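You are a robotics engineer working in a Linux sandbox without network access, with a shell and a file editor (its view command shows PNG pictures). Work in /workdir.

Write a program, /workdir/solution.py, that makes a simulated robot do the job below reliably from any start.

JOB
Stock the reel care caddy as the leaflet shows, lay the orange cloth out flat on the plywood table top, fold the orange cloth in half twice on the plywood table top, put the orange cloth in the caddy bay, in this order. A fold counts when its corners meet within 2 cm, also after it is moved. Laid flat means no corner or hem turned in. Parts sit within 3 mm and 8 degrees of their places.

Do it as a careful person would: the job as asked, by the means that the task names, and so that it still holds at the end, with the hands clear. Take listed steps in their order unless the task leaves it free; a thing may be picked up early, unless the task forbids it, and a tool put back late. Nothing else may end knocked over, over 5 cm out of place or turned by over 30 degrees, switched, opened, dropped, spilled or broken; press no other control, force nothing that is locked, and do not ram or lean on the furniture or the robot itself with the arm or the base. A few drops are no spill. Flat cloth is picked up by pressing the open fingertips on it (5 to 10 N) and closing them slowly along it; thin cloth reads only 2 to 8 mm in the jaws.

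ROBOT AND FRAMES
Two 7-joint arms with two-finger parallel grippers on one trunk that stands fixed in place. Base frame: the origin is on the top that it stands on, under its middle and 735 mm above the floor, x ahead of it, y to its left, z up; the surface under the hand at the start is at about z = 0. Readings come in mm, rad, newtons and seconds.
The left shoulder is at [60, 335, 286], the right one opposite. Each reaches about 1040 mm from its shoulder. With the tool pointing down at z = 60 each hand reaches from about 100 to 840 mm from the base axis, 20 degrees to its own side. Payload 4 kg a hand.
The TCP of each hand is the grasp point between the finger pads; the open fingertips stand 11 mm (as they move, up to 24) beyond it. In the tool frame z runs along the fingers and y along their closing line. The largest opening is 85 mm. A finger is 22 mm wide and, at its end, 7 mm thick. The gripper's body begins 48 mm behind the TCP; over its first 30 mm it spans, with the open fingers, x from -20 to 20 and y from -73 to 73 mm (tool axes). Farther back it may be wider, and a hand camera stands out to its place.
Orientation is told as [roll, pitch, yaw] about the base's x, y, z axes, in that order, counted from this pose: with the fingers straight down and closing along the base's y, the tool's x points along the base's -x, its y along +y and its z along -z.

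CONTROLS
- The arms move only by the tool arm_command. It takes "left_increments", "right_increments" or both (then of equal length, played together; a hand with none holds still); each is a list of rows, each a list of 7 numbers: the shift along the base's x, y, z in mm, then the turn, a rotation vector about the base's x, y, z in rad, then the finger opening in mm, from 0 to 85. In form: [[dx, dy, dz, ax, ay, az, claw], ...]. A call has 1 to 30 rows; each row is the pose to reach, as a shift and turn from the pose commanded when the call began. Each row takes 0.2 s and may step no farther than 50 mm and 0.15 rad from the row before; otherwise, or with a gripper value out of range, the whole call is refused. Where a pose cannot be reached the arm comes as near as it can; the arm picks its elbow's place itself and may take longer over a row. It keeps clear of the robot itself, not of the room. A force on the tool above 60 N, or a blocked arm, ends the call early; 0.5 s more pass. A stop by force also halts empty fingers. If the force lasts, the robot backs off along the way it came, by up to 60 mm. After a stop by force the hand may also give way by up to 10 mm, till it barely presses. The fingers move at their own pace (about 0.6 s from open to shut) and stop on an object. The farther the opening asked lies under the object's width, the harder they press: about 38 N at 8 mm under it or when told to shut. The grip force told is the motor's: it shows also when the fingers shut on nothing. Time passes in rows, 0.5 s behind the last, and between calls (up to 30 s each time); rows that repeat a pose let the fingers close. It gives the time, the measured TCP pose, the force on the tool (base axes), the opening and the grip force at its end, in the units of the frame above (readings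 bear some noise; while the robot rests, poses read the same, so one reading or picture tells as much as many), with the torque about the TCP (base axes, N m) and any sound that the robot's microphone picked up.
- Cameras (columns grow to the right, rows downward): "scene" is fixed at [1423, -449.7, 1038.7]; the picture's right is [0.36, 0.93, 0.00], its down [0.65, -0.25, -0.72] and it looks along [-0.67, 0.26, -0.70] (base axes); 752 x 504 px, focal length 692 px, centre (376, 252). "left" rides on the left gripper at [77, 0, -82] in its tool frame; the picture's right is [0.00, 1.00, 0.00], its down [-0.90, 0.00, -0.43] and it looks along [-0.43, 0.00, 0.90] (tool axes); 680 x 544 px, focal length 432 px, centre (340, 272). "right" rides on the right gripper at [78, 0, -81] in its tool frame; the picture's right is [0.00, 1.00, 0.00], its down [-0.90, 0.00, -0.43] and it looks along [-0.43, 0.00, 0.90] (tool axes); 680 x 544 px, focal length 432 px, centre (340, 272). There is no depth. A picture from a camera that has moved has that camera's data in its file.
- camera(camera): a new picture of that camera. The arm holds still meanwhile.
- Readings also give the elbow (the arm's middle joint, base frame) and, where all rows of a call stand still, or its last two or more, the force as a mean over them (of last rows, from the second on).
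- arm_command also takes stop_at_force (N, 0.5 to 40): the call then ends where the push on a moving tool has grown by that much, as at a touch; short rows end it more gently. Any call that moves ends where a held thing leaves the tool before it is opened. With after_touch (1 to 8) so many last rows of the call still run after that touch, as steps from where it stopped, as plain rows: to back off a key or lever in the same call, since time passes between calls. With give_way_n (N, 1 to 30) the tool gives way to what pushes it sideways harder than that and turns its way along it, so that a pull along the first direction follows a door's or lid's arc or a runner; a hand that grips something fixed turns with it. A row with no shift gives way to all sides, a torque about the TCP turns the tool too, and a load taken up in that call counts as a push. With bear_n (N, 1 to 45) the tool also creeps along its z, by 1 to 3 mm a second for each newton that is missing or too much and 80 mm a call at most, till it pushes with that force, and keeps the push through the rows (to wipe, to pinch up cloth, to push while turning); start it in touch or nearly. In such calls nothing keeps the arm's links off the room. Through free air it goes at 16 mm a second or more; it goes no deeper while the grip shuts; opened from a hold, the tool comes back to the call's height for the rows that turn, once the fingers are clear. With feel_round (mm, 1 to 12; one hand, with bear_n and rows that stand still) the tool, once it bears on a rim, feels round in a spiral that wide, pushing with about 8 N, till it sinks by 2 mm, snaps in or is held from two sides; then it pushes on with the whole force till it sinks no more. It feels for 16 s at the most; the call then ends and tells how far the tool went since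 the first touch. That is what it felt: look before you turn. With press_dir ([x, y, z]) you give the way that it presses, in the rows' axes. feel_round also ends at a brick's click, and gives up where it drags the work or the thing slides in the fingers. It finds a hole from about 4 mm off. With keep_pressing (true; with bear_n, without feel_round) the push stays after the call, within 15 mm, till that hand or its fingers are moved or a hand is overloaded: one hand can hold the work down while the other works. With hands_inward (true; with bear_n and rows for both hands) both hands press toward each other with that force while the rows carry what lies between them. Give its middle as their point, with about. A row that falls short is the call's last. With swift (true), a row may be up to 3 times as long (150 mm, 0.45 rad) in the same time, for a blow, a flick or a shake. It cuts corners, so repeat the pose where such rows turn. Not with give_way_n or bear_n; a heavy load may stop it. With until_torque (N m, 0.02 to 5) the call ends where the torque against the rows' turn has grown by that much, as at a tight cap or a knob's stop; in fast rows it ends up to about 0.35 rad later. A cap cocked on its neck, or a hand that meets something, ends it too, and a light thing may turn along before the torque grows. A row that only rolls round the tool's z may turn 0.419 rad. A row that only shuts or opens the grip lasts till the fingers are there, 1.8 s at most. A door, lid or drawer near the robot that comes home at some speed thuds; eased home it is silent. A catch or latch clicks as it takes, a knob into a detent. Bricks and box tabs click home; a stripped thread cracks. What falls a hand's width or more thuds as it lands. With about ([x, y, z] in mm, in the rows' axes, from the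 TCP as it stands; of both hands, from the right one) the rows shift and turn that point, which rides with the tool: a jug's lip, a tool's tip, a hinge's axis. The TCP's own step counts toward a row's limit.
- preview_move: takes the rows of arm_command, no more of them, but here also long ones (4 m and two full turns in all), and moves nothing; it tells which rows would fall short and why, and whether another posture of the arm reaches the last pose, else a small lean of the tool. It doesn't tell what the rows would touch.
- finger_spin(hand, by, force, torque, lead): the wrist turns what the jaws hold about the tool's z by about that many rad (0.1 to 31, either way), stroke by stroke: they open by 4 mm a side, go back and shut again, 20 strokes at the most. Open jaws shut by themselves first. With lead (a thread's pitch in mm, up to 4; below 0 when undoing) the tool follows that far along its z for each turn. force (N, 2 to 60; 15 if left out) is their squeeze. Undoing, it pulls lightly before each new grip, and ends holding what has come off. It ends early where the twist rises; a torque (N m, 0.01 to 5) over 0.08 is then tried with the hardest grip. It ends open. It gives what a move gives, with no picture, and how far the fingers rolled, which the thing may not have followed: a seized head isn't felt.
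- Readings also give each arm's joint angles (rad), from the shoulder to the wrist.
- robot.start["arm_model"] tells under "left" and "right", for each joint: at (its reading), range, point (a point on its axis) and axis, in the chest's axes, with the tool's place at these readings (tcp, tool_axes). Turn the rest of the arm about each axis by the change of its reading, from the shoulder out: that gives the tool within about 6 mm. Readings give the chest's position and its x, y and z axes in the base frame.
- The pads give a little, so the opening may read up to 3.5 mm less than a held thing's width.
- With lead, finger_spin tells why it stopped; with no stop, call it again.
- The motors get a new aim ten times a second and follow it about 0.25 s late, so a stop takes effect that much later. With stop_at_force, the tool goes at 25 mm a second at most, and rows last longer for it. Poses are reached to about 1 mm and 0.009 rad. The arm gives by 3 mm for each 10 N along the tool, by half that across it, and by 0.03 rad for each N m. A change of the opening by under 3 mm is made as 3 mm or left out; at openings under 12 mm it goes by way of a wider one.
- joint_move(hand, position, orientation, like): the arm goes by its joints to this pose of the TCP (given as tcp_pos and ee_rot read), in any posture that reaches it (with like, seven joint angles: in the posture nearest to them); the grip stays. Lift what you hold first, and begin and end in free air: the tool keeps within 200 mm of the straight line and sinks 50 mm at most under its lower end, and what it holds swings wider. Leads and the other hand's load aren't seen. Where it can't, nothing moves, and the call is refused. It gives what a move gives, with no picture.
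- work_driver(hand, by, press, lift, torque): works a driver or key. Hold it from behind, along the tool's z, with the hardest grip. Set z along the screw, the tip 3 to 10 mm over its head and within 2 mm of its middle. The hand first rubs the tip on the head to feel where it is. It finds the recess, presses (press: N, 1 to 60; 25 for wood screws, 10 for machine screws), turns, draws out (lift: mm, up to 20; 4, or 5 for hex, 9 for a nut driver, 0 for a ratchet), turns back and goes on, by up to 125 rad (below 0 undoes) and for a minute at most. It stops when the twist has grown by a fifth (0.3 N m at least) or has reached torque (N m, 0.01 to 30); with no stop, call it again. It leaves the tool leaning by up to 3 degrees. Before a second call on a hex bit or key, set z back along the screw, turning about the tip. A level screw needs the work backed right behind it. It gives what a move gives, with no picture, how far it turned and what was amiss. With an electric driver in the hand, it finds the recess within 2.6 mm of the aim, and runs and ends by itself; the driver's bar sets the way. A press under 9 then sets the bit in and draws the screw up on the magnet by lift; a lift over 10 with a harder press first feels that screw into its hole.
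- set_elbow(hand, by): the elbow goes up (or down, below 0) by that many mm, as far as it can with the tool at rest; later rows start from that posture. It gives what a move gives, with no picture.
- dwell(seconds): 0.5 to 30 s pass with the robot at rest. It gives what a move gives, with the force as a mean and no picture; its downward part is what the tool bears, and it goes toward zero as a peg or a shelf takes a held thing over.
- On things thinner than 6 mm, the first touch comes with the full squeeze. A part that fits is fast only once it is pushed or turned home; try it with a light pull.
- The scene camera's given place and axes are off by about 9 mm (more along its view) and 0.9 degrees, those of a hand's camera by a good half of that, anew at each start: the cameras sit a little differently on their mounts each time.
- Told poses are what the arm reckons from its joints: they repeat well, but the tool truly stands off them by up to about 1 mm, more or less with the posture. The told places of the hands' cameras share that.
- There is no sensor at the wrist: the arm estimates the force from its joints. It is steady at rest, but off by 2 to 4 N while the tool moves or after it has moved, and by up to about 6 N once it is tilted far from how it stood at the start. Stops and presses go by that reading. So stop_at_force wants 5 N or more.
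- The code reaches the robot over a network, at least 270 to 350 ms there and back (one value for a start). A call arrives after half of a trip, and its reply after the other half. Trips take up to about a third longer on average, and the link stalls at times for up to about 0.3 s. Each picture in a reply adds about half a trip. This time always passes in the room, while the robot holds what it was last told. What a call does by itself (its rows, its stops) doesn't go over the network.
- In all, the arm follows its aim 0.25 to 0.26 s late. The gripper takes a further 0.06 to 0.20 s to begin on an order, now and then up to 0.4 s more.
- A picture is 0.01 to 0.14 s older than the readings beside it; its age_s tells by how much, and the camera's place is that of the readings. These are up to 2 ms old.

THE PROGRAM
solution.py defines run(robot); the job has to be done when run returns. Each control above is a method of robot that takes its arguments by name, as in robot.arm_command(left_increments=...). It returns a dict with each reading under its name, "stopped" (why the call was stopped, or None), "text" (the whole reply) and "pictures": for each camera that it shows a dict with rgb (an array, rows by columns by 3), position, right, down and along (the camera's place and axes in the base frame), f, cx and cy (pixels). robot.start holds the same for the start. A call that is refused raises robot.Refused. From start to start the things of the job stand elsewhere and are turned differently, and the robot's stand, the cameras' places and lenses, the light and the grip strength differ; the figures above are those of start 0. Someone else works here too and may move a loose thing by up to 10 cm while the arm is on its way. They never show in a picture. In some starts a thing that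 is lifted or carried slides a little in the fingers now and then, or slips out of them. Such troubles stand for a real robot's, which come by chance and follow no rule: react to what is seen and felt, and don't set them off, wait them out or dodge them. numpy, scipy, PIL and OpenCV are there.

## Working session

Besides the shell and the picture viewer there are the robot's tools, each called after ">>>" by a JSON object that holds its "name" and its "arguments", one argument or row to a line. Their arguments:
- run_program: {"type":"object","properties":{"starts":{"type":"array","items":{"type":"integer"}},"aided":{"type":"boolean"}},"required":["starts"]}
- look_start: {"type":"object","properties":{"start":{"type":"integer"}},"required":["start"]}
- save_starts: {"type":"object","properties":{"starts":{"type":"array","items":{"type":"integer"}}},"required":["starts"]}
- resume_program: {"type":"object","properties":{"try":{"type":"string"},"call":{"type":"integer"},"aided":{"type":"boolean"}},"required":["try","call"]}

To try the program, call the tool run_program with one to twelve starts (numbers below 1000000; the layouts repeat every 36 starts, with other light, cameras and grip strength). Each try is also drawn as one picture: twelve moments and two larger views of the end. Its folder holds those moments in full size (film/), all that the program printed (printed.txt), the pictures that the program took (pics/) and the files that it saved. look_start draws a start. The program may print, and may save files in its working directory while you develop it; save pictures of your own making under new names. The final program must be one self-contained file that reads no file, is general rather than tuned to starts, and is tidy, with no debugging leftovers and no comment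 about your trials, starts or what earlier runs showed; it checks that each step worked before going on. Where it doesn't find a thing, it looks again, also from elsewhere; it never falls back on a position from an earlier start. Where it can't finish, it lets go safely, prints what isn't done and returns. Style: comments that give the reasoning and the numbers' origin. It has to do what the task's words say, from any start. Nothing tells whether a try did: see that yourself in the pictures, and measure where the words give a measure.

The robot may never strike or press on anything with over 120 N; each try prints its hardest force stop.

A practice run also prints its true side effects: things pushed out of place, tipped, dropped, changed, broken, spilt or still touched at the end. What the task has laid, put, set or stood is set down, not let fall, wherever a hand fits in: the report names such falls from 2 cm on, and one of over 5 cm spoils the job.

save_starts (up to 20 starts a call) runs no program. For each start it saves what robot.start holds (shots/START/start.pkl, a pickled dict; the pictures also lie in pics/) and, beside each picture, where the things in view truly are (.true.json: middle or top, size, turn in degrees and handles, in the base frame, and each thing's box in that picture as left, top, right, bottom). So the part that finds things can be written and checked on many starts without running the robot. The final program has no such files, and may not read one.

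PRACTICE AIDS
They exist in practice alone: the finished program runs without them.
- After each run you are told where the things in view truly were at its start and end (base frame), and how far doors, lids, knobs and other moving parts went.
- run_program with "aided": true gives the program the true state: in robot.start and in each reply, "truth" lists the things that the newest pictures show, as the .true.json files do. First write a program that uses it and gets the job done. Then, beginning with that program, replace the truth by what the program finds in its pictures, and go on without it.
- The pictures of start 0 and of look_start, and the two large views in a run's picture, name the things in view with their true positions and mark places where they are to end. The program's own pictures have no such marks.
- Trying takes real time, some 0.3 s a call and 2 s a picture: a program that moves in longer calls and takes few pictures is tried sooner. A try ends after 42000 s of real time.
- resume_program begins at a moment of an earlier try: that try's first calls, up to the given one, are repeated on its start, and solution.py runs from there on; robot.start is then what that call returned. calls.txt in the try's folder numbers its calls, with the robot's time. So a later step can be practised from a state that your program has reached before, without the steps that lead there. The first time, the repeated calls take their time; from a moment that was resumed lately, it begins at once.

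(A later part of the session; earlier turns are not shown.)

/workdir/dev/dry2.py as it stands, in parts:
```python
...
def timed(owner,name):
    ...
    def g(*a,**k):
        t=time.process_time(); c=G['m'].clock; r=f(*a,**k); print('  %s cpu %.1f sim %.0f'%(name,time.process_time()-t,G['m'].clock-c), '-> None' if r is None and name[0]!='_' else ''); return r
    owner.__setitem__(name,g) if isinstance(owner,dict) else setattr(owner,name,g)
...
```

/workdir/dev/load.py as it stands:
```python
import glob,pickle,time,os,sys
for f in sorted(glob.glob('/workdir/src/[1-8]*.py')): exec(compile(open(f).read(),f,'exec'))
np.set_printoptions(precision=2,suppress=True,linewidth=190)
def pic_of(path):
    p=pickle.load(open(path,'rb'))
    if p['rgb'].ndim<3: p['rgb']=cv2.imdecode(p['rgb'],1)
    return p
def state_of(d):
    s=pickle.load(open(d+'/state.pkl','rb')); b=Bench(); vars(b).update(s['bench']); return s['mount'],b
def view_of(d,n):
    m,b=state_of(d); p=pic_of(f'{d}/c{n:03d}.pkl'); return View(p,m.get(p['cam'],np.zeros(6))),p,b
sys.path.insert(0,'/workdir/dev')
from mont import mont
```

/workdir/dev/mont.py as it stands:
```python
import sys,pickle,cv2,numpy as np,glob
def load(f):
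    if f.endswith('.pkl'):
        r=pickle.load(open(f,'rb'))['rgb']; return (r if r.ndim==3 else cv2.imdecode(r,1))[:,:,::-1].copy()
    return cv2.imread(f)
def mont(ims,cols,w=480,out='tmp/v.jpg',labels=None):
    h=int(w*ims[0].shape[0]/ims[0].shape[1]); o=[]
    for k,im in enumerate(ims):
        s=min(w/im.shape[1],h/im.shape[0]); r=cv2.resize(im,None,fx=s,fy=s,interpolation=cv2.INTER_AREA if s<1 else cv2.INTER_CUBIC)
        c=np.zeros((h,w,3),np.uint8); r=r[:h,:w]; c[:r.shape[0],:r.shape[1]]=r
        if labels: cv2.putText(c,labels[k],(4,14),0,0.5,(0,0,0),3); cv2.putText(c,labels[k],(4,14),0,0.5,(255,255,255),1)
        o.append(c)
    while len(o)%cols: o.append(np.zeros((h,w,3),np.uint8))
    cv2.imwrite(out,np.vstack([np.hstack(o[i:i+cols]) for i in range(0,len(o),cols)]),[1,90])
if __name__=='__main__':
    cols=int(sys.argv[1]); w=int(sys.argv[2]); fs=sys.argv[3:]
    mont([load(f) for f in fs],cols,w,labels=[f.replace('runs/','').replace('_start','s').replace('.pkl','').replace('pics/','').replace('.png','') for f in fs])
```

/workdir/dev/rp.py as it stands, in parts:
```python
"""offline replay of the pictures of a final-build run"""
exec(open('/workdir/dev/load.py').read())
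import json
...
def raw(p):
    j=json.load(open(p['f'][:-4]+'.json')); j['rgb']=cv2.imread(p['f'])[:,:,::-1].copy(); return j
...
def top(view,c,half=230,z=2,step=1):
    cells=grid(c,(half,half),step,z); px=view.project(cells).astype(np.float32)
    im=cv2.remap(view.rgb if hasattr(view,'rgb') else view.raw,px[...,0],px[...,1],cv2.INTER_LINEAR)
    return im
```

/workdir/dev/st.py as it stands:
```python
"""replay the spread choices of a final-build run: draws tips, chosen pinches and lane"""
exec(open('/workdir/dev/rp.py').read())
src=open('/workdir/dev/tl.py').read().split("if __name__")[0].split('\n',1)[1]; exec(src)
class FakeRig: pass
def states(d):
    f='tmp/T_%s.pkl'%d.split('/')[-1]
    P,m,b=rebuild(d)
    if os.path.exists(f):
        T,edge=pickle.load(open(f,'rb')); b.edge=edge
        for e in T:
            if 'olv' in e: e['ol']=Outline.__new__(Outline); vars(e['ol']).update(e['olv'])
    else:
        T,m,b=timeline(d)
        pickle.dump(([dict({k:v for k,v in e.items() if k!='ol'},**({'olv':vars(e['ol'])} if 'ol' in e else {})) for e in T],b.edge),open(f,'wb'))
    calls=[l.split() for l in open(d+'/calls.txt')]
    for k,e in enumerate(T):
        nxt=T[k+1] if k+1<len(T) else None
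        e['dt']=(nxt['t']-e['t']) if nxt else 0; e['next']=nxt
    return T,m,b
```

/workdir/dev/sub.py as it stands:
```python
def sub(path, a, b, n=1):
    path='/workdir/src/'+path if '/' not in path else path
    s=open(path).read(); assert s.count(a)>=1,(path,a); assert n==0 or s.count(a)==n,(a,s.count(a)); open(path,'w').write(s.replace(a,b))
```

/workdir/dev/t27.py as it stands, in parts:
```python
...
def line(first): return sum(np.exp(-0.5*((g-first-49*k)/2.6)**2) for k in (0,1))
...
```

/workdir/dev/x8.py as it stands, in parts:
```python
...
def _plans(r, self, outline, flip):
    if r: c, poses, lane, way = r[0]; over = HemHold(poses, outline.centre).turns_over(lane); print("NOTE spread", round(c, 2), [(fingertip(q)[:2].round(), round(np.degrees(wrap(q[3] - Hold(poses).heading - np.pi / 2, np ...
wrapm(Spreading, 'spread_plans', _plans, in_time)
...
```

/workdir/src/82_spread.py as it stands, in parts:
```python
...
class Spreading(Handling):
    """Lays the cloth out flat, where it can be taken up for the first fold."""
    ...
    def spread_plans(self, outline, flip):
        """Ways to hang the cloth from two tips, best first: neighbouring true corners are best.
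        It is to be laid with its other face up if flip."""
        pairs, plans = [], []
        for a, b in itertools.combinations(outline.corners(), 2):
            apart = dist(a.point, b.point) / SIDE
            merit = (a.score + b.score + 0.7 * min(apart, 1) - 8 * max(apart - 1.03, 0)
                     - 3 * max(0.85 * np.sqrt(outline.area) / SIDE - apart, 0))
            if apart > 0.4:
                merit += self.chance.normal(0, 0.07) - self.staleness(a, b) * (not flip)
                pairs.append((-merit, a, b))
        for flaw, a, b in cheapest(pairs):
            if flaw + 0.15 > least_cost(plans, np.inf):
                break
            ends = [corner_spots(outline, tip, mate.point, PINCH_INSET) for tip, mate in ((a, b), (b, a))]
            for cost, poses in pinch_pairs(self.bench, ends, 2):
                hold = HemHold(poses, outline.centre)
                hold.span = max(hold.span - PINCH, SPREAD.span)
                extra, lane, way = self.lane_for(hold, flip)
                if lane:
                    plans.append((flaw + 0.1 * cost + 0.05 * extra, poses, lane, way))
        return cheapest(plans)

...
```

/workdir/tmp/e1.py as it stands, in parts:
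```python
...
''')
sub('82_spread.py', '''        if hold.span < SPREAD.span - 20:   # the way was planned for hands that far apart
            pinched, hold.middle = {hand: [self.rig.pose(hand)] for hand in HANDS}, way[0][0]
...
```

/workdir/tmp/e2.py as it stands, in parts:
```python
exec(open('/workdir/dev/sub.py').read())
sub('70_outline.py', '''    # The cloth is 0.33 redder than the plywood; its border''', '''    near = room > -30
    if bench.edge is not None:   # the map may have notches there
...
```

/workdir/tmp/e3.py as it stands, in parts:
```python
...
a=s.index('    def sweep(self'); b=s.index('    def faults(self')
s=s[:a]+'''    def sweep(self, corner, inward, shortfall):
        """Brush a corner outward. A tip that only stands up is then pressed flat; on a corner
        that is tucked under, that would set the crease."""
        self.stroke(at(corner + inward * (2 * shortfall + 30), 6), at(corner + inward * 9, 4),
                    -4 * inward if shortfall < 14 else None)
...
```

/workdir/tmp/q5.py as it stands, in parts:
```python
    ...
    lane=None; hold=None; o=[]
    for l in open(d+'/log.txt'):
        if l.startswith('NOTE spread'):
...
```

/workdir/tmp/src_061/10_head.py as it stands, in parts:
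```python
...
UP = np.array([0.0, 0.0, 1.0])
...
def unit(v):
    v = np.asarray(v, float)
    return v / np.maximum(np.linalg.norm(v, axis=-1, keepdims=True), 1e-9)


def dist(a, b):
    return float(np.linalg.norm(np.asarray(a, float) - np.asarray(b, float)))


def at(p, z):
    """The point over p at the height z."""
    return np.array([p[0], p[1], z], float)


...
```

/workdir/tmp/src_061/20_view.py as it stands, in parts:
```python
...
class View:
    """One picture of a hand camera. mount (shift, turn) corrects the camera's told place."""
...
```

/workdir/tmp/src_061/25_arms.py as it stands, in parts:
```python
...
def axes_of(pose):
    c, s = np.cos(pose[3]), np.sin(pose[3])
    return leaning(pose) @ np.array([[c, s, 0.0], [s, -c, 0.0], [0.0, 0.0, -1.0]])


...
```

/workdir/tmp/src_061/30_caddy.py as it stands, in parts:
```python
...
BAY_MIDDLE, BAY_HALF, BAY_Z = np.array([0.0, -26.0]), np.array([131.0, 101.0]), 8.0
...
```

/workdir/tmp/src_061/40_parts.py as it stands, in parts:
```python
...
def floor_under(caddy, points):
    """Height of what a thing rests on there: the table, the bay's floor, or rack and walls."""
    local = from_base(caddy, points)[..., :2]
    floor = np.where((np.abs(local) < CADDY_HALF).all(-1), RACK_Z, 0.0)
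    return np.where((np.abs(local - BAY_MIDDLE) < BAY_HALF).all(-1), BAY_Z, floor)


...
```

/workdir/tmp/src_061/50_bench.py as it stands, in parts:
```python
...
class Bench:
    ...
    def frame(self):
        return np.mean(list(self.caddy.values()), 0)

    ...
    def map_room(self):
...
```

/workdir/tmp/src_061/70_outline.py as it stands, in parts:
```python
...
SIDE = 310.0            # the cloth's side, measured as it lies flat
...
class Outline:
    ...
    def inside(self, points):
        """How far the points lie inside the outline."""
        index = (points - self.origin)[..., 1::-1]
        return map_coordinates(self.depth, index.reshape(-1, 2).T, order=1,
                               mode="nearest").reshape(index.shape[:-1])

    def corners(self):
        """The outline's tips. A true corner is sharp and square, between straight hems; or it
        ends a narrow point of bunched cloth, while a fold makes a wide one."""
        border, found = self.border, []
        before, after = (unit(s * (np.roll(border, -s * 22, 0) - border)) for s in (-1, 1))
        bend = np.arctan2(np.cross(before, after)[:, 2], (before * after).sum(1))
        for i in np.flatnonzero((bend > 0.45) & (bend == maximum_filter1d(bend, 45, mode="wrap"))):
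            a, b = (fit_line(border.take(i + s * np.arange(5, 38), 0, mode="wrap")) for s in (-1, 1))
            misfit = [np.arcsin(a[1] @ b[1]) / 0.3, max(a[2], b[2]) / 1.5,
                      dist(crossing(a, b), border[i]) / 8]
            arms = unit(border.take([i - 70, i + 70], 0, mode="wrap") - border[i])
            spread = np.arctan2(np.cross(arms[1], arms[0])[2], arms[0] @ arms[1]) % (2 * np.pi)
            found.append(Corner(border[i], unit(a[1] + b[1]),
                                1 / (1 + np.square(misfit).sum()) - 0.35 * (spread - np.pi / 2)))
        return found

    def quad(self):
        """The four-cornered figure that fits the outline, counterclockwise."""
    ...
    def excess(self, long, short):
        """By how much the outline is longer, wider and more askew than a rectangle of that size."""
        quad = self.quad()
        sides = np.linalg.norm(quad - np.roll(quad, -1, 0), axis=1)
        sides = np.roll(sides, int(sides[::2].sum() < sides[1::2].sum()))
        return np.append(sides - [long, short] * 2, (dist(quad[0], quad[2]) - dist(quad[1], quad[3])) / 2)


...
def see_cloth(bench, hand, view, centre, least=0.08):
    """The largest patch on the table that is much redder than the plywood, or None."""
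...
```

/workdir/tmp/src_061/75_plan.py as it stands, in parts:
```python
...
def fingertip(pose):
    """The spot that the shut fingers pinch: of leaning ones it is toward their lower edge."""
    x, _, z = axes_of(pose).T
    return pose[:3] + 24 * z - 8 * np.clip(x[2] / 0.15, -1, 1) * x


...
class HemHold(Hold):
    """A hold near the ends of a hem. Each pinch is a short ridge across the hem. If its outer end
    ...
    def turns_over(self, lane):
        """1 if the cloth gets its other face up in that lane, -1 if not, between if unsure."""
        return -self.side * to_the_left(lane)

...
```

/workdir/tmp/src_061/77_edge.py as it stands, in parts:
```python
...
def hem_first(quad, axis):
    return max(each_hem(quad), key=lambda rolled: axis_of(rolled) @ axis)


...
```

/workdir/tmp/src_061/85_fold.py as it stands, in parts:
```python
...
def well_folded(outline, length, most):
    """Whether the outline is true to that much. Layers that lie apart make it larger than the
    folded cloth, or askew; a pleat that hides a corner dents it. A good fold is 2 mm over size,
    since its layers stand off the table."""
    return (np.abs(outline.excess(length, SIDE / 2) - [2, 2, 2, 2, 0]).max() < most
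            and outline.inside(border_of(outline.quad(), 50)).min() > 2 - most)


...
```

```bash
cd /workdir; cat > tmp/a.py <<'E'
exec(open('/workdir/dev/load.py').read())
import json
np.set_printoptions(precision=0,suppress=True,linewidth=220)
print('STRIPS')
for r in pickle.load(open('tmp/strips.pkl','rb')):
    v,p,b=view_of(r['d'],r['n']); b.map_room(); ol=see_cloth(b,p['cam'],v,r['own'].mean(0)); q=ol.quad()
    loose=unit(at(r['own'].mean(0)-ol.centre,0)); q=hem_first(q,-loose); own=r['own']
    gaps=[round(dist(own[a,:2],own[c,:2])) for a,c in r['prs']]
    dent=ol.inside(np.linspace(q[0],q[1],50)).min(); w=min(dist(q[0],q[3]),dist(q[1],q[2]))-155
    old=well_folded(ol,SIDE,13)
    print('%-12s z%d'%(r['d'][5:],v.told[0][2]),'old',int(old),'loose dent %5.1f w %5.1f'%(dent,w),'new',int(old and dent>-7.5 and w>-2.8),gaps,r['nxt'],'BAD' if max(gaps)>=19 else '')
print('SQUARES')
for run in ('051','052','053','058','059','060'):
  for d in sorted(glob.glob('runs/%s_start*'%run)):
    try: L=open(d+'/log.txt').read().splitlines()
    except: continue
    E=[json.loads(l[l.index('{'):]) for l in L if 'EV {' in l]
    for i,e in enumerate(E):
        if e['kind']=='folded' and e.get('own') and e['L']<200:
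            own=np.array(e['own']); g=np.linalg.norm(own[:,None]-own,axis=2).max(); gh=np.linalg.norm((own[:,None]-own)[...,:2],axis=2).max()
            try: v,p,b=view_of(d,e['n']); b.map_room(); ol=see_cloth(b,p['cam'],v,own.mean(0)); q=ol.quad()
            except Exception as x: print(d,'skip'); continue
            k=np.linalg.norm(q-np.median(own,0),axis=1).argmin(); q=np.roll(q,-k,0); a,c=unit(q[1]-q[0]),unit(q[3]-q[0])
            bay=floor_under(b.frame(),at(ol.centre,0))>0
            print('%-12s %s gap %3d/%3d'%(d[5:],'bay' if bay else '   ',g,gh),'miss',-ol.inside(q),'ex',ol.excess(155,155),[[round((o-q[0])@a),round((o-q[0])@c),round(o[2]-(BAY_Z if bay else 0))] for o in own[np.argsort(own[:,2])]])
E
python3 tmp/a.py
```

```text
STRIPS
051_start0   z599 old 1 loose dent  -5.9 w   0.7 new 1 [1, 19] [12] BAD
051_start10  z599 old 1 loose dent  -6.5 w  -2.7 new 1 [4, 3] [4, 10] 
051_start13  z399 old 1 loose dent  -5.8 w   0.7 new 1 [4, 2] [12, 13] 
051_start15  z600 old 1 loose dent  -6.2 w  -0.6 new 1 [37, 9] [38] BAD
051_start15  z599 old 1 loose dent  -5.5 w   1.0 new 1 [5, 2] [18, 24] 
051_start17  z399 old 0 loose dent  -5.2 w -16.9 new 0 [20, 6] [20, 28] BAD
051_start2   z599 old 1 loose dent  -4.4 w  -2.9 new 0 [6, 3] [16, 19] 
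051_start24  z399 old 1 loose dent  -6.0 w   1.1 new 1 [17, 11] [24, 32] 
051_start28  z399 old 0 loose dent -14.6 w -25.8 new 0 [26, 12] [] BAD
051_start3   z599 old 1 loose dent  -6.7 w   1.0 new 1 [3, 13] [11, 16] 
051_start31  z600 old 1 loose dent  -6.9 w   0.3 new 1 [10, 7] [18, 17] 
051_start9   z399 old 1 loose dent  -6.7 w   0.8 new 1 [11, 4] [22, 21] 
052_start0   z399 old 0 loose dent -10.3 w  -0.4 new 0 [20, 18] [] BAD
052_start13  z600 old 0 loose dent -10.9 w -18.9 new 0 [24, 45] [] BAD
052_start15  z399 old 1 loose dent  -6.0 w  -0.6 new 1 [5, 4] [12, 22] 
052_start19  z599 old 1 loose dent  -2.8 w  -4.6 new 0 [64, 7] [65, 80] BAD
052_start22  z598 old 0 loose dent -23.3 w   1.6 new 0 [37, 29] [] BAD
052_start28  z599 old 0 loose dent -20.2 w  -0.8 new 0 [37, 31] [] BAD
052_start28  z600 old 1 loose dent  -6.7 w   0.4 new 1 [8, 14] [17, 19] 
052_start9   z599 old 1 loose dent  -8.9 w   1.6 new 0 [15, 6] [24, 186] 
053_start1   z599 old 1 loose dent  -4.9 w  -4.1 new 0 [32, 29] [29, 94] BAD
053_start12  z599 old 1 loose dent  -5.7 w  -1.0 new 1 [8, 7] [38, 54] 
053_start14  z599 old 1 loose dent  -6.9 w  -1.1 new 1 [7, 7] [14, 13] 
053_start16  z599 old 1 loose dent  -3.7 w   2.0 new 1 [11, 6] [19, 15] 
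053_start18  z399 old 1 loose dent  -8.7 w   0.6 new 0 [6, 7] [29, 31] 
053_start20  z599 old 1 loose dent  -5.2 w   2.8 new 1 [12, 2] [13, 15] 
053_start21  z599 old 1 loose dent  -6.2 w   0.0 new 1 [9, 7] [12, 12] 
053_start33  z599 old 1 loose dent  -4.7 w   0.0 new 1 [10, 5] [18, 21] 
053_start4   z599 old 0 loose dent -11.2 w   0.3 new 0 [13, 30] [] BAD
053_start4   z599 old 0 loose dent  -3.7 w  -7.4 new 0 [64, 5] [] BAD
053_start4   z399 old 1 loose dent -10.5 w  -4.2 new 0 [4, 19] [] BAD
053_start7   z600 old 1 loose dent -10.1 w  -1.5 new 0 [13, 3] [] 
053_start7   z599 old 1 loose dent  -7.9 w  -1.8 new 0 [7, 46] [39, 49] BAD
053_start8   z399 old 1 loose dent  -6.0 w  -3.9 new 0 [21, 13] [14, 25] BAD
058_start0   z599 old 1 loose dent  -9.1 w   0.3 new 0 [30, 16] [40] BAD
058_start10  z599 old 0 loose dent -13.1 w  -5.0 new 0 [21, 14] [] BAD
058_start10  z599 old 1 loose dent -10.1 w   0.3 new 0 [30, 10] [16] BAD
058_start17  z399 old 1 loose dent  -2.5 w  -0.2 new 1 [4, 19] [] BAD
058_start2   z600 old 1 loose dent  -3.8 w  -3.2 new 0 [41, 6] [41] BAD
058_start24  z599 old 1 loose dent  -7.9 w   1.1 new 0 [9, 4] [13] 
058_start3   z599 old 1 loose dent -10.1 w  -1.6 new 0 [6, 20] [27] BAD
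058_start6   z599 old 1 loose dent  -7.8 w   2.1 new 0 [13, 2] [13, 12] 
058_start9   z599 old 0 loose dent -10.3 w -15.2 new 0 [14, 17] [] 
059_start18  z599 old 1 loose dent  -7.4 w   2.2 new 1 [1, 6] [] 
060_start12  z599 old 1 loose dent  -4.3 w   0.8 new 1 [6, 13] [15, 13] 
060_start15  z600 old 1 loose dent  -4.1 w  -1.7 new 1 [6, 4] [13] 
060_start2   z400 old 1 loose dent  -3.5 w   2.3 new 1 [6, 3] [12, 13] 
060_start20  z399 old 1 loose dent  -4.4 w   2.3 new 1 [2, 3] [] 
060_start22  z599 old 1 loose dent  -3.0 w   2.8 new 1 [8, 3] [10, 17] 
060_start29  z399 old 1 loose dent  -1.6 w   1.7 new 1 [5, 4] [10, 10] 
060_start3   z399 old 1 loose dent  -3.9 w   1.4 new 1 [4, 9] [] 
060_start34  z599 old 1 loose dent  -8.9 w  -6.0 new 0 [18, 4] [] 
060_start5   z599 old 1 loose dent  -7.9 w   1.0 new 0 [26, 6] [34, 29] BAD
060_start8   z399 old 0 loose dent  -3.0 w  -7.1 new 0 [25, 8] [] BAD
SQUARES
051_start0       gap  12/  4 miss [1. 4. 3. 4.] ex [ 5. -2.  3.  9. -1.] [[3, 2, 1], [2, 2, 3], [4, 6, 11], [2, 5, 13]]
051_start10      gap   4/  3 miss [5. 4. 1. 2.] ex [ 8.  8.  6. -1. -3.] [[0, 5, 1], [-1, 3, 2], [-1, 6, 4], [0, 5, 5]]
051_start10  bay gap   9/  9 miss [8. 3. 6. 6.] ex [ 8. -3.  7.  7. -1.] [[2, 10, 1], [2, 7, 3], [9, 13, 4], [10, 13, 6]]
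051_start13      gap  11/  7 miss [3. 4. 1. 0.] ex [ 5.  4.  3.  4. -1.] [[2, 4, 1], [4, 5, 4], [3, 1, 6], [1, 8, 12]]
051_start13  bay gap  12/  8 miss [ 9. -1.  2.  2.] ex [ 1. -2.  4.  4. -2.] [[2, 9, 1], [4, 10, 4], [6, 5, 6], [9, 13, 11]]
051_start15      gap  37/ 37 miss [ 5. 12.  5.  4.] ex [ 6.  1. -1. -4.  0.] [[38, 17, 1], [1, 8, 4], [6, 3, 9], [13, 12, 10]]
051_start15      gap  18/ 10 miss [1. 3. 3. 4.] ex [ 7.  0.  1.  6. -0.] [[2, 4, 1], [1, 6, 3], [3, 0, 7], [6, 10, 18]]
051_start15  bay gap  23/ 15 miss [12.  3.  6.  4.] ex [-8.  9. 45. -0. 29.] [[43, 30, 1], [43, 33, 5], [51, 29, 8], [57, 41, 19]]
051_start17      gap  20/ 14 miss [7. 6. 1. 1.] ex [ 0. -2. 11.  6. -2.] [[8, -1, 1], [6, 9, 3], [11, 1, 3], [1, 12, 15]]
051_start17  bay gap  28/ 25 miss [11. -2.  3.  2.] ex [-1. -1.  2. -7.  7.] [[10, 4, 3], [14, 8, 4], [15, 17, 5], [-1, 27, 14]]
051_start2       gap  16/  5 miss [-1.  4.  1.  2.] ex [ 6.  5.  4.  2. -3.] [[0, 3, 1], [0, 5, 3], [5, 3, 3], [4, 3, 17]]
051_start2   bay gap  19/ 12 miss [ 7.  2. -1.  4.] ex [ 6. -1.  1.  1. -1.] [[2, 7, 1], [10, 5, 2], [8, 6, 3], [14, 8, 16]]
051_start24      gap  23/ 19 miss [-1.  1.  1.  0.] ex [ 4.  5.  2. -1.  2.] [[-1, 4, 1], [3, 4, 14], [2, 14, 14], [7, 22, 14]]
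051_start24  bay gap  31/ 27 miss [5. 9. 1. 5.] ex [10.  0. -1.  4.  3.] [[0, 6, 1], [14, 4, 12], [9, 17, 17], [17, 27, 18]]
051_start3       gap  11/  5 miss [2. 4. 0. 2.] ex [ 7.  2.  3.  4. -2.] [[2, 0, 1], [2, 5, 8], [4, 3, 10], [5, 4, 11]]
051_start3   bay gap  16/ 12 miss [3. 1. 4. 2.] ex [ 1.  0. -0. -8. -4.] [[0, 2, 1], [4, 10, 10], [8, 3, 11], [12, 6, 12]]
051_start31      gap  17/ 17 miss [4. 3. 1. 1.] ex [7. 6. 3. 2. 4.] [[3, 17, 1], [-1, 21, 5], [0, 4, 6], [-1, 16, 8]]
051_start31  bay gap  17/ 17 miss [5. 6. 1. 4.] ex [ 2. 10.  8. -3.  1.] [[0, 16, 1], [6, 4, 7], [0, 20, 8], [7, 15, 9]]
051_start9       gap  22/ 21 miss [-1.  5.  2.  1.] ex [ 6.  1.  4.  5. -2.] [[16, 17, 5], [3, 5, 8], [1, 2, 11], [2, 11, 20]]
051_start9   bay gap  21/ 21 miss [ 1. 10.  5.  2.] ex [ 6. -9.  4. -0. -2.] [[12, 11, 5], [-4, 25, 8], [-3, 5, 12], [4, 11, 20]]
052_start15      gap  12/  9 miss [ 4.  4.  2. -2.] ex [ 7. -1. -0.  3.  3.] [[0, 6, 1], [1, 4, 3], [-1, 9, 3], [2, 13, 10]]
052_start15  bay gap  21/ 17 miss [11. 13.  0.  1.] ex [ 2.  5. 24.  3.  1.] [[8, 11, 1], [10, 11, 4], [22, 7, 6], [25, 18, 14]]
052_start19      gap  65/ 64 miss [2. 2. 3. 4.] ex [6. 4. 3. 3. 4.] [[69, 14, 2], [6, 1, 4], [5, 9, 4], [6, 9, 20]]
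052_start19  bay gap  80/ 80 miss [ 6.  5.  7. 14.] ex [-16.   0.  13.  -3.   6.] [[35, 83, 1], [6, 4, 3], [7, 12, 4], [10, 16, 8]]
052_start28      gap  16/ 12 miss [ 3.  2.  2. -1.] ex [ 6.  3.  5.  2. -4.] [[5, 5, 1], [6, 10, 9], [7, 3, 13], [3, 15, 14]]
052_start28  bay gap  18/ 14 miss [5. 7. 5. 4.] ex [ 6.  2.  4. -6. -1.] [[-3, 7, 1], [5, 4, 11], [-1, 14, 11], [3, 18, 15]]
052_start9       gap  23/ 20 miss [ 4.  2. 10.  2.] ex [-0. -5.  5.  5.  6.] [[4, 4, 1], [6, 7, 9], [8, 2, 10], [21, 14, 14]]
052_start9   bay gap 185/185 miss [10. 12. 17. 30.] ex [-13. -26.  46. -42.  -0.] [[4, 6, 1], [8, 21, 5], [8, 8, 11], [147, 152, 17]]
053_start1       gap  29/ 28 miss [ 2.  4.  1. -2.] ex [ 3.  2.  2. -1.  2.] [[28, 7, 1], [0, 11, 1], [0, 4, 6], [15, 11, 26]]
053_start1   bay gap  94/ 94 miss [6. 4. 5. 6.] ex [  6. -12.  -3.   4.   4.] [[55, 84, 1], [-1, 10, 1], [6, 5, 2], [-1, 17, 15]]
053_start12      gap  38/ 38 miss [4. 5. 1. 7.] ex [8. 6. 6. 3. 3.] [[7, 6, 1], [25, 32, 4], [5, 1, 6], [7, 2, 14]]
053_start12  bay gap  54/ 54 miss [15. 10.  2.  3.] ex [ 7. -5.  8.  6. -5.] [[6, 0, 1], [33, 41, 4], [2, 4, 8], [1, -1, 8]]
053_start14      gap  14/ 13 miss [ 2. -1. -1.  4.] ex [ 2.  2.  7.  0. -1.] [[2, 6, 2], [8, 4, 3], [2, 1, 4], [15, 1, 6]]
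053_start14  bay gap  12/ 12 miss [2. 5. 4. 1.] ex [  7.   0.  -4. -11.  -0.] [[3, -3, 1], [-3, 1, 3], [7, -3, 3], [9, 2, 7]]
053_start16      gap  18/ 18 miss [-0.  4.  2.  2.] ex [8. 1. 7. 3. 2.] [[2, 20, 1], [0, 10, 3], [5, 2, 3], [4, 4, 5]]
053_start16  bay gap  14/ 14 miss [2. 8. 3. 3.] ex [ -3. -14.  13. -12.   1.] [[2, 8, 1], [2, -4, 4], [6, -5, 5], [7, -3, 7]]
053_start18      gap  29/ 18 miss [5. 7. 1. 0.] ex [ 3.  2. 11.  5.  0.] [[11, -1, 1], [8, 2, 2], [4, 4, 4], [7, 16, 24]]
053_start18  bay gap  30/ 18 miss [3. 6. 4. 4.] ex [ 5. -2.  3.  0. -3.] [[0, 2, 1], [-2, 9, 4], [0, 7, 7], [6, 19, 26]]
053_start20      gap  13/ 11 miss [7. 2. 3. 2.] ex [12.  2.  1.  0. -2.] [[3, 10, 1], [6, 4, 2], [0, 9, 3], [5, 15, 9]]
053_start20  bay gap  15/ 13 miss [1. 3. 2. 4.] ex [ 7. -4. -2.  4. -5.] [[4, 0, 1], [0, 1, 2], [3, 1, 4], [2, 13, 9]]
053_start21      gap  11/  7 miss [ 6.  2. -1.  4.] ex [ 4. -1.  5.  3.  0.] [[11, 10, 1], [5, 6, 3], [5, 7, 10], [10, 4, 11]]
053_start21  bay gap  11/  7 miss [ 2.  3. -1.  0.] ex [ 4. -1.  2.  5. -2.] [[7, 1, 1], [0, 1, 6], [2, 6, 11], [7, 0, 12]]
053_start33      gap  17/  8 miss [3. 3. 2. 1.] ex [ 5. -0.  4.  3. -0.] [[5, 1, 3], [1, 7, 4], [1, 3, 5], [7, 9, 19]]
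053_start33  bay gap  21/ 13 miss [ 5. 10.  5.  4.] ex [11.  5. -2.  0.  1.] [[-1, 7, 2], [-3, 15, 3], [2, 10, 5], [9, 15, 19]]
053_start7       gap  38/ 38 miss [6. 1. 2. 1.] ex [ 4.  2. 10.  2. -0.] [[41, 23, 3], [5, 8, 3], [7, 4, 10], [17, 9, 29]]
053_start7   bay gap  48/ 48 miss [5. 5. 3. 1.] ex [ 7.  5. -4. -5.  1.] [[4, 4, 1], [38, 33, 3], [0, 5, 5], [7, 10, 32]]
053_start8       gap  13/ 12 miss [3. 8. 1. 3.] ex [5. 8. 8. 2. 4.] [[3, 4, 1], [-3, 4, 6], [1, 15, 9], [7, 10, 12]]
053_start8   bay gap  24/ 21 miss [6. 3. 4. 1.] ex [ 9. -3.  7.  0.  0.] [[-2, 5, 1], [6, 5, 7], [19, 14, 12], [2, 18, 13]]
058_start0       gap  39/ 35 miss [10. -0.  2.  6.] ex [ 2.  2. 12.  1. -3.] [[7, 6, 1], [11, 4, 2], [1, 30, 4], [19, 1, 22]]
058_start10      gap  15/ 15 miss [11.  0.  0. -1.] ex [ 4. -3. 11.  6. -5.] [[5, 5, 1], [2, 14, 1], [4, 20, 3], [-2, 18, 5]]
058_start2       gap  41/ 41 miss [ 2. -0. -1.  3.] ex [ 9. -3. -1. -2. -3.] [[0, 0, 1], [-2, 36, 5], [8, 2, 6], [8, -4, 7]]
058_start24      gap  13/ 10 miss [ 3.  1. -6.  5.] ex [  5.  -1.   4. -10.  -3.] [[9, 8, 3], [13, 2, 4], [3, 0, 8], [12, 0, 13]]
058_start3       gap  27/ 25 miss [7. 4. 1. 4.] ex [ 4.  5. 12.  3.  1.] [[7, -3, 1], [-2, 21, 1], [3, 5, 1], [15, 2, 10]]
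058_start6       gap  12/ 12 miss [10.  2.  2.  9.] ex [9. 3. 3. 9. 3.] [[10, 11, 1], [7, 11, 3], [10, -1, 3], [4, 9, 5]]
058_start6   bay gap  11/ 11 miss [ 7. 11.  3. -1.] ex [ 7. -1.  8.  7. -4.] [[9, 5, 1], [4, 5, 5], [7, 3, 6], [2, 13, 6]]
060_start12      gap  14/ 14 miss [1. 3. 1. 6.] ex [8. 5. 3. 4. 1.] [[1, 3, 3], [5, 7, 5], [15, 1, 6], [2, 1, 7]]
060_start12  bay gap  12/ 10 miss [0. 3. 7. 1.] ex [ -0. -16.  17.   1.  -1.] [[3, -6, 4], [3, 1, 6], [0, -1, 8], [10, 1, 12]]
060_start15      gap  13/ 13 miss [1. 6. 0. 3.] ex [ 7.  8.  6.  4. -4.] [[5, 11, 1], [3, 6, 2], [1, -1, 3], [10, 6, 5]]
060_start2       gap  12/ 12 miss [4. 2. 2. 9.] ex [ 3.  6. 12.  5.  2.] [[4, 12, 1], [3, 0, 2], [5, 9, 2], [5, 7, 8]]
060_start2   bay gap  12/ 12 miss [4. 6. 6. 1.] ex [ -2. -10.  11.   3.  -6.] [[6, 4, 3], [6, 3, 4], [2, 2, 6], [4, 14, 9]]
060_start22      gap   9/  9 miss [2. 1. 1. 1.] ex [10.  5.  1.  1.  1.] [[3, 8, 1], [5, 6, 2], [2, 1, 3], [4, 10, 6]]
060_start22  bay gap  16/ 14 miss [ 4.  2.  3. -0.] ex [ 5. -1. -3.  0.  1.] [[8, 0, 1], [5, 1, 2], [2, 1, 3], [4, 14, 9]]
060_start29      gap  10/ 10 miss [ 4.  2. -1.  1.] ex [ 3. -3.  3. -2. -2.] [[2, 6, 2], [-1, 4, 4], [7, 3, 4], [9, 1, 5]]
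060_start29  bay gap  10/ 10 miss [3. 2. 4. 4.] ex [ 0. -0.  3. -1.  1.] [[5, -1, 1], [2, -1, 3], [7, 4, 4], [10, 5, 6]]
060_start5       gap  34/ 30 miss [ 2.  2. -2.  8.] ex [ 7.  5.  5.  5. -3.] [[23, 25, 1], [4, 8, 1], [7, -1, 13], [4, 1, 16]]
060_start5   bay gap  29/ 27 miss [5. 9. 5. 3.] ex [ 8.  5. 10.  9.  2.] [[26, 21, 1], [4, 6, 1], [6, 2, 10], [4, 5, 11]]
```

```bash
cd /workdir; for d in runs/05[123]_start*; do r=$(grep -hE "NOTE (hem|clamp|edge)|take_hem|\"folded\"" $d/log.txt | sed -E 's/.*"folded".*"L": ([0-9]+).*/F\1/; s/NOTE edge \(array\(\[([^]]*)\].*/jut[\1]/; s/NOTE //' | cut -c1-40 | tr '\n' ';'); [ -n "$r" ] && echo "${d#runs/} $r"; done
```

```text
051_start0 F310;jut[23.24,  4.09];clamped 2.4;F155;jut[13.8, 13.7];jut[21.25, 20.64];
051_start10 F310;jut[16.23,  9.99];clamped 2.7;F155;jut[18.61, 12.03];clamped 4.4;F155;
051_start13 F310;jut[12.  , 13.67];clamped 2.3;F155;jut[16.12, 11.48];jut[20.68, 19.27];clamped 3.9;F155;
051_start15 F310;jut[19.35,  6.21];clamped 2.3;F155;jut[18.9 , 11.56];jut[22.42, 18.87];clamped 3.6;F310;jut[16.78, 10.73];clamped 2.3;F155;jut[15.55, 13.45];clamped 4.0;F155;
051_start17 F310;jut[18.99, 17.74];clamped 2.4;F155;jut[12.41, 13.56];clamped 4.4;F155;
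051_start2 F310;jut[ 6.48, 19.92];clamped 2.3;F155;jut[17.67, 12.77];clamped 4.0;F155;
051_start24 F310;jut[ 8.65, 17.38];clamped 2.5;F155;jut[17.56,  8.46];clamped 3.9;F155;
051_start28 F310;
051_start3 F310;jut[14.2 , 14.35];clamped 2.5;F155;jut[15.84, 12.64];clamped 4.0;F155;
051_start31 F310;jut[16.6 , 10.25];clamped 2.4;F155;jut[28.33,  0.65];clamped 4.1;F155;
051_start9 F310;jut[14.19, 13.16];clamped 2.4;F155;jut[17.15, 14.12];clamped 4.4;F155;
052_start0 F310;
052_start13 clamped 2.8;clamped 2.8;clamped 2.8;clamped 2.8;F310;clamped 3.2;clamped 3.2;clamped 3.2;clamped 3.2;
052_start15 F310;jut[14.48, 13.27];clamped 2.3;F155;jut[15.4 , 14.64];clamped 4.0;F155;clamped 2.3;clamped 2.3;clamped 2.3;clamped 2.3;clamped 2.0;clamped 2.0;clamped 2.0;clamped 2.0;clamped 2.3;clamped 2.3;clamped 2.3;clamped 2.3;
052_start17 clamped 2.4;clamped 2.4;clamped 2.4;clamped 2.4;clamped 2.8;clamped 2.4;clamped 2.4;clamped 2.4;
052_start19 F310;jut[16.44, 12.08];clamped 2.4;F155;jut[11.42, 15.63];jut[17.  , 24.13];clamped 4.0;F155;
052_start22 F310;clamped 2.4;clamped 2.4;clamped 2.4;clamped 2.4;
052_start28 F310;F310;jut[10.99, 14.73];clamped 2.4;F155;jut[11.  , 15.95];clamped 4.0;F155;
052_start31 clamped 2.4;clamped 2.4;clamped 2.4;clamped 2.4;
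052_start6 clamped 3.6;clamped 3.6;clamped 3.6;clamped 3.6;
052_start9 clamped 2.4;clamped 2.4;clamped 2.4;clamped 2.4;F310;jut[17.75, 14.34];clamped 2.4;F155;jut[13.18, 19.97];clamped 3.5;F155;
053_start1 F310;jut[10.67, 16.87];clamped 2.5;F155;jut[12.47, 13.04];clamped 4.0;F155;
053_start12 clamped 2.4;clamped 2.4;clamped 2.4;clamped 2.4;F310;jut[11.78, 15.2 ];clamped 2.4;F155;jut[15.05, 19.73];clamped 4.1;F155;clamped 3.7;clamped 3.7;clamped 3.1;clamped 3.1;
053_start14 F310;jut[17.4 , 10.01];clamped 2.4;F155;jut[16.63, 15.78];clamped 4.0;F155;
053_start16 F310;jut[12.94, 12.72];clamped 2.4;F155;jut[14.25, 16.15];clamped 3.7;F155;clamped 6.5;clamped 6.1;clamped 5.4;clamped 5.4;clamped 4.1;clamped 4.1;clamped 3.7;clamped 3.7;
053_start18 F310;jut[15.48, 11.48];clamped 2.3;F155;jut[12.28, 16.72];clamped 3.9;F155;
053_start20 F310;jut[15.28, 13.12];clamped 2.5;F155;jut[13.95, 17.84];clamped 3.7;F155;
053_start21 F310;jut[14.71, 13.59];clamped 2.6;F155;jut[14.71, 17.76];clamped 3.8;F155;
053_start33 clamped 2.3;clamped 2.3;clamped 2.3;clamped 2.3;F310;jut[12.48, 14.39];clamped 2.3;F155;jut[26.6 ,  1.44];clamped 4.0;F155;
053_start4 F310;F310;F310;
053_start7 F310;F310;jut[17.78, 13.56];clamped 2.3;F155;jut[19.25, 13.26];clamped 4.0;F155;
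053_start8 clamped 3.6;clamped 3.6;clamped 3.6;clamped 3.6;clamped 2.3;clamped 2.3;clamped 2.3;clamped 2.3;F310;jut[27.26,  7.4 ];clamped 3.1;F155;jut[20.79,  7.47];clamped 4.4;F155;
```

```bash
cd /workdir; python3 - <<'E'
exec(open('/workdir/dev/sub.py').read())
sub('70_outline.py','''    def corners(self):
''','''    def extent(self, way):
        """How wide it is that way. Each side has a quarter of the border, so stray tips don't count."""
        return np.ptp(np.percentile(self.border @ way, [12.5, 87.5]))

    def corners(self):
''')
sub('82_spread.py','''            if apart > 0.4:
''','''            if outline.area > 0.72 * SIDE ** 2:
                # Open cloth that is short along their line has a hem turned in at its side. A pinch
                # through that hem would keep it so; it opens when it trails.
                along = unit(b.point - a.point)
                short = outline.extent(np.cross(UP, along)) - outline.extent(along)
                merit -= 1.5 * np.clip((short - 10) / 20, 0, 1)
            if apart > 0.4:
''')
E
cat > dev/sp2.py <<'E'
exec(open('/workdir/dev/st.py').read())
ims=[];labs=[]
for job in sys.argv[2:]:
    s,ns=job.split(':'); ns=[int(n) for n in ns.split(',')]
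    T,m,b=states('runs/061_start'+s); b.map_room(); S=Spreading(FakeRig(),b)
    for e in T:
        if e['n'] not in ns: continue
        ol=e['ol']; v=View(raw(e),m[e['cam']]); c=e['c']; im=top(v,c,230)[:,:,::-1].copy()
        px=lambda p:(int(p[0]-c[0]+230),int(p[1]-c[1]+230))
        t0=time.process_time(); plans=S.spread_plans(ol,False); txt=[(px(k.point),'%.1f'%k.score) for k in ol.corners()]
        if plans:
            cost,poses,lane,way=plans[0]
            for h,p in poses.items():
                t=fingertip(p); y=at(axes_of(p)[:,1],0)*20
                cv2.line(im,px(t-y),px(t+y),(255,0,0) if h=='left' else (0,0,255),5)
            cv2.arrowedLine(im,(230,230),px(c-lane.trail*70),(0,120,0),4)
            print(s,e['n'],'x %.0f y %.0f'%(ol.extent(np.array([1.,0,0])),ol.extent(np.array([0,1.,0]))),'cost %.2f'%cost,'over %.1f'%HemHold(poses,ol.centre).turns_over(lane),'leans',[np.degrees(np.hypot(*p[4:6])).round() for p in poses.values()],'cpu %.1f'%(time.process_time()-t0))
        im=im[::-1].copy()
        for (x,y),t in txt: cv2.putText(im,t,(x-20,460-y),0,0.8,(255,255,255),2)
        ims.append(im); labs.append('%s #%d'%(s,e['n']))
mont(ims,6,300,sys.argv[1],labs)
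E
python3 dev/sp2.py tmp/a.jpg 71:271,292,315,333,558,576,594 78:187,206,226,246,267 & python3 dev/sp2.py tmp/b.jpg 72:375,393,411 75:272,306,370 70:177,472 79:446,464,523 68:562; wait
```

```text
72 375 x 311 y 280 cost -0.68 over -1.0 leans [np.float64(42.0), np.float64(42.0)] cpu 2.4
72 393 x 308 y 282 cost -1.03 over -1.0 leans [np.float64(42.0), np.float64(7.0)] cpu 2.7
72 411 x 305 y 289 cost -1.35 over -1.0 leans [np.float64(7.0), np.float64(0.0)] cpu 2.9
75 272 x 309 y 281 cost -1.16 over -1.0 leans [np.float64(42.0), np.float64(14.0)] cpu 3.4
75 306 x 302 y 262 cost -0.15 over -1.0 leans [np.float64(0.0), np.float64(42.0)] cpu 3.4
75 370 x 262 y 308 cost -1.07 over -1.0 leans [np.float64(0.0), np.float64(0.0)] cpu 1.3
70 177 x 308 y 277 cost -1.32 over -1.0 leans [np.float64(42.0), np.float64(0.0)] cpu 0.8
70 472 x 301 y 274 cost -0.15 over -1.0 leans [np.float64(42.0), np.float64(14.0)] cpu 3.6
79 446 x 287 y 303 cost -1.39 over -1.0 leans [np.float64(7.0), np.float64(0.0)] cpu 2.1
79 464 x 291 y 306 cost -1.67 over -1.0 leans [np.float64(0.0), np.float64(0.0)] cpu 0.5
79 523 x 263 y 309 cost -1.77 over -1.0 leans [np.float64(7.0), np.float64(0.0)] cpu 0.4
68 562 x 245 y 296 cost -1.48 over -1.0 leans [np.float64(7.0), np.float64(0.0)] cpu 2.2
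71 271 x 305 y 260 cost -0.27 over -1.0 leans [np.float64(28.0), np.float64(35.0)] cpu 3.3
71 292 x 304 y 268 cost -0.81 over -1.0 leans [np.float64(21.0), np.float64(35.0)] cpu 3.3
71 315 x 304 y 293 cost -1.24 over -1.0 leans [np.float64(7.0), np.float64(0.0)] cpu 5.7
71 333 x 300 y 255 cost -0.34 over -1.0 leans [np.float64(35.0), np.float64(0.0)] cpu 3.7
71 558 x 304 y 283 cost -0.51 over -1.0 leans [np.float64(0.0), np.float64(0.0)] cpu 3.7
71 576 x 307 y 281 cost -0.69 over -1.0 leans [np.float64(28.0), np.float64(21.0)] cpu 1.7
71 594 x 298 y 272 cost -1.17 over -1.0 leans [np.float64(0.0), np.float64(0.0)] cpu 1.8
78 187 x 299 y 290 cost -1.59 over -1.0 leans [np.float64(0.0), np.float64(0.0)] cpu 3.5
78 206 x 296 y 300 cost -2.12 over -1.0 leans [np.float64(7.0), np.float64(0.0)] cpu 2.1
78 226 x 310 y 278 cost -0.66 over -1.0 leans [np.float64(35.0), np.float64(35.0)] cpu 2.5
78 246 x 305 y 262 cost -1.46 over -1.0 leans [np.float64(14.0), np.float64(35.0)] cpu 2.2
78 267 x 308 y 278 cost -0.12 over -0.8 leans [np.float64(0.0), np.float64(7.0)] cpu 3.7
```

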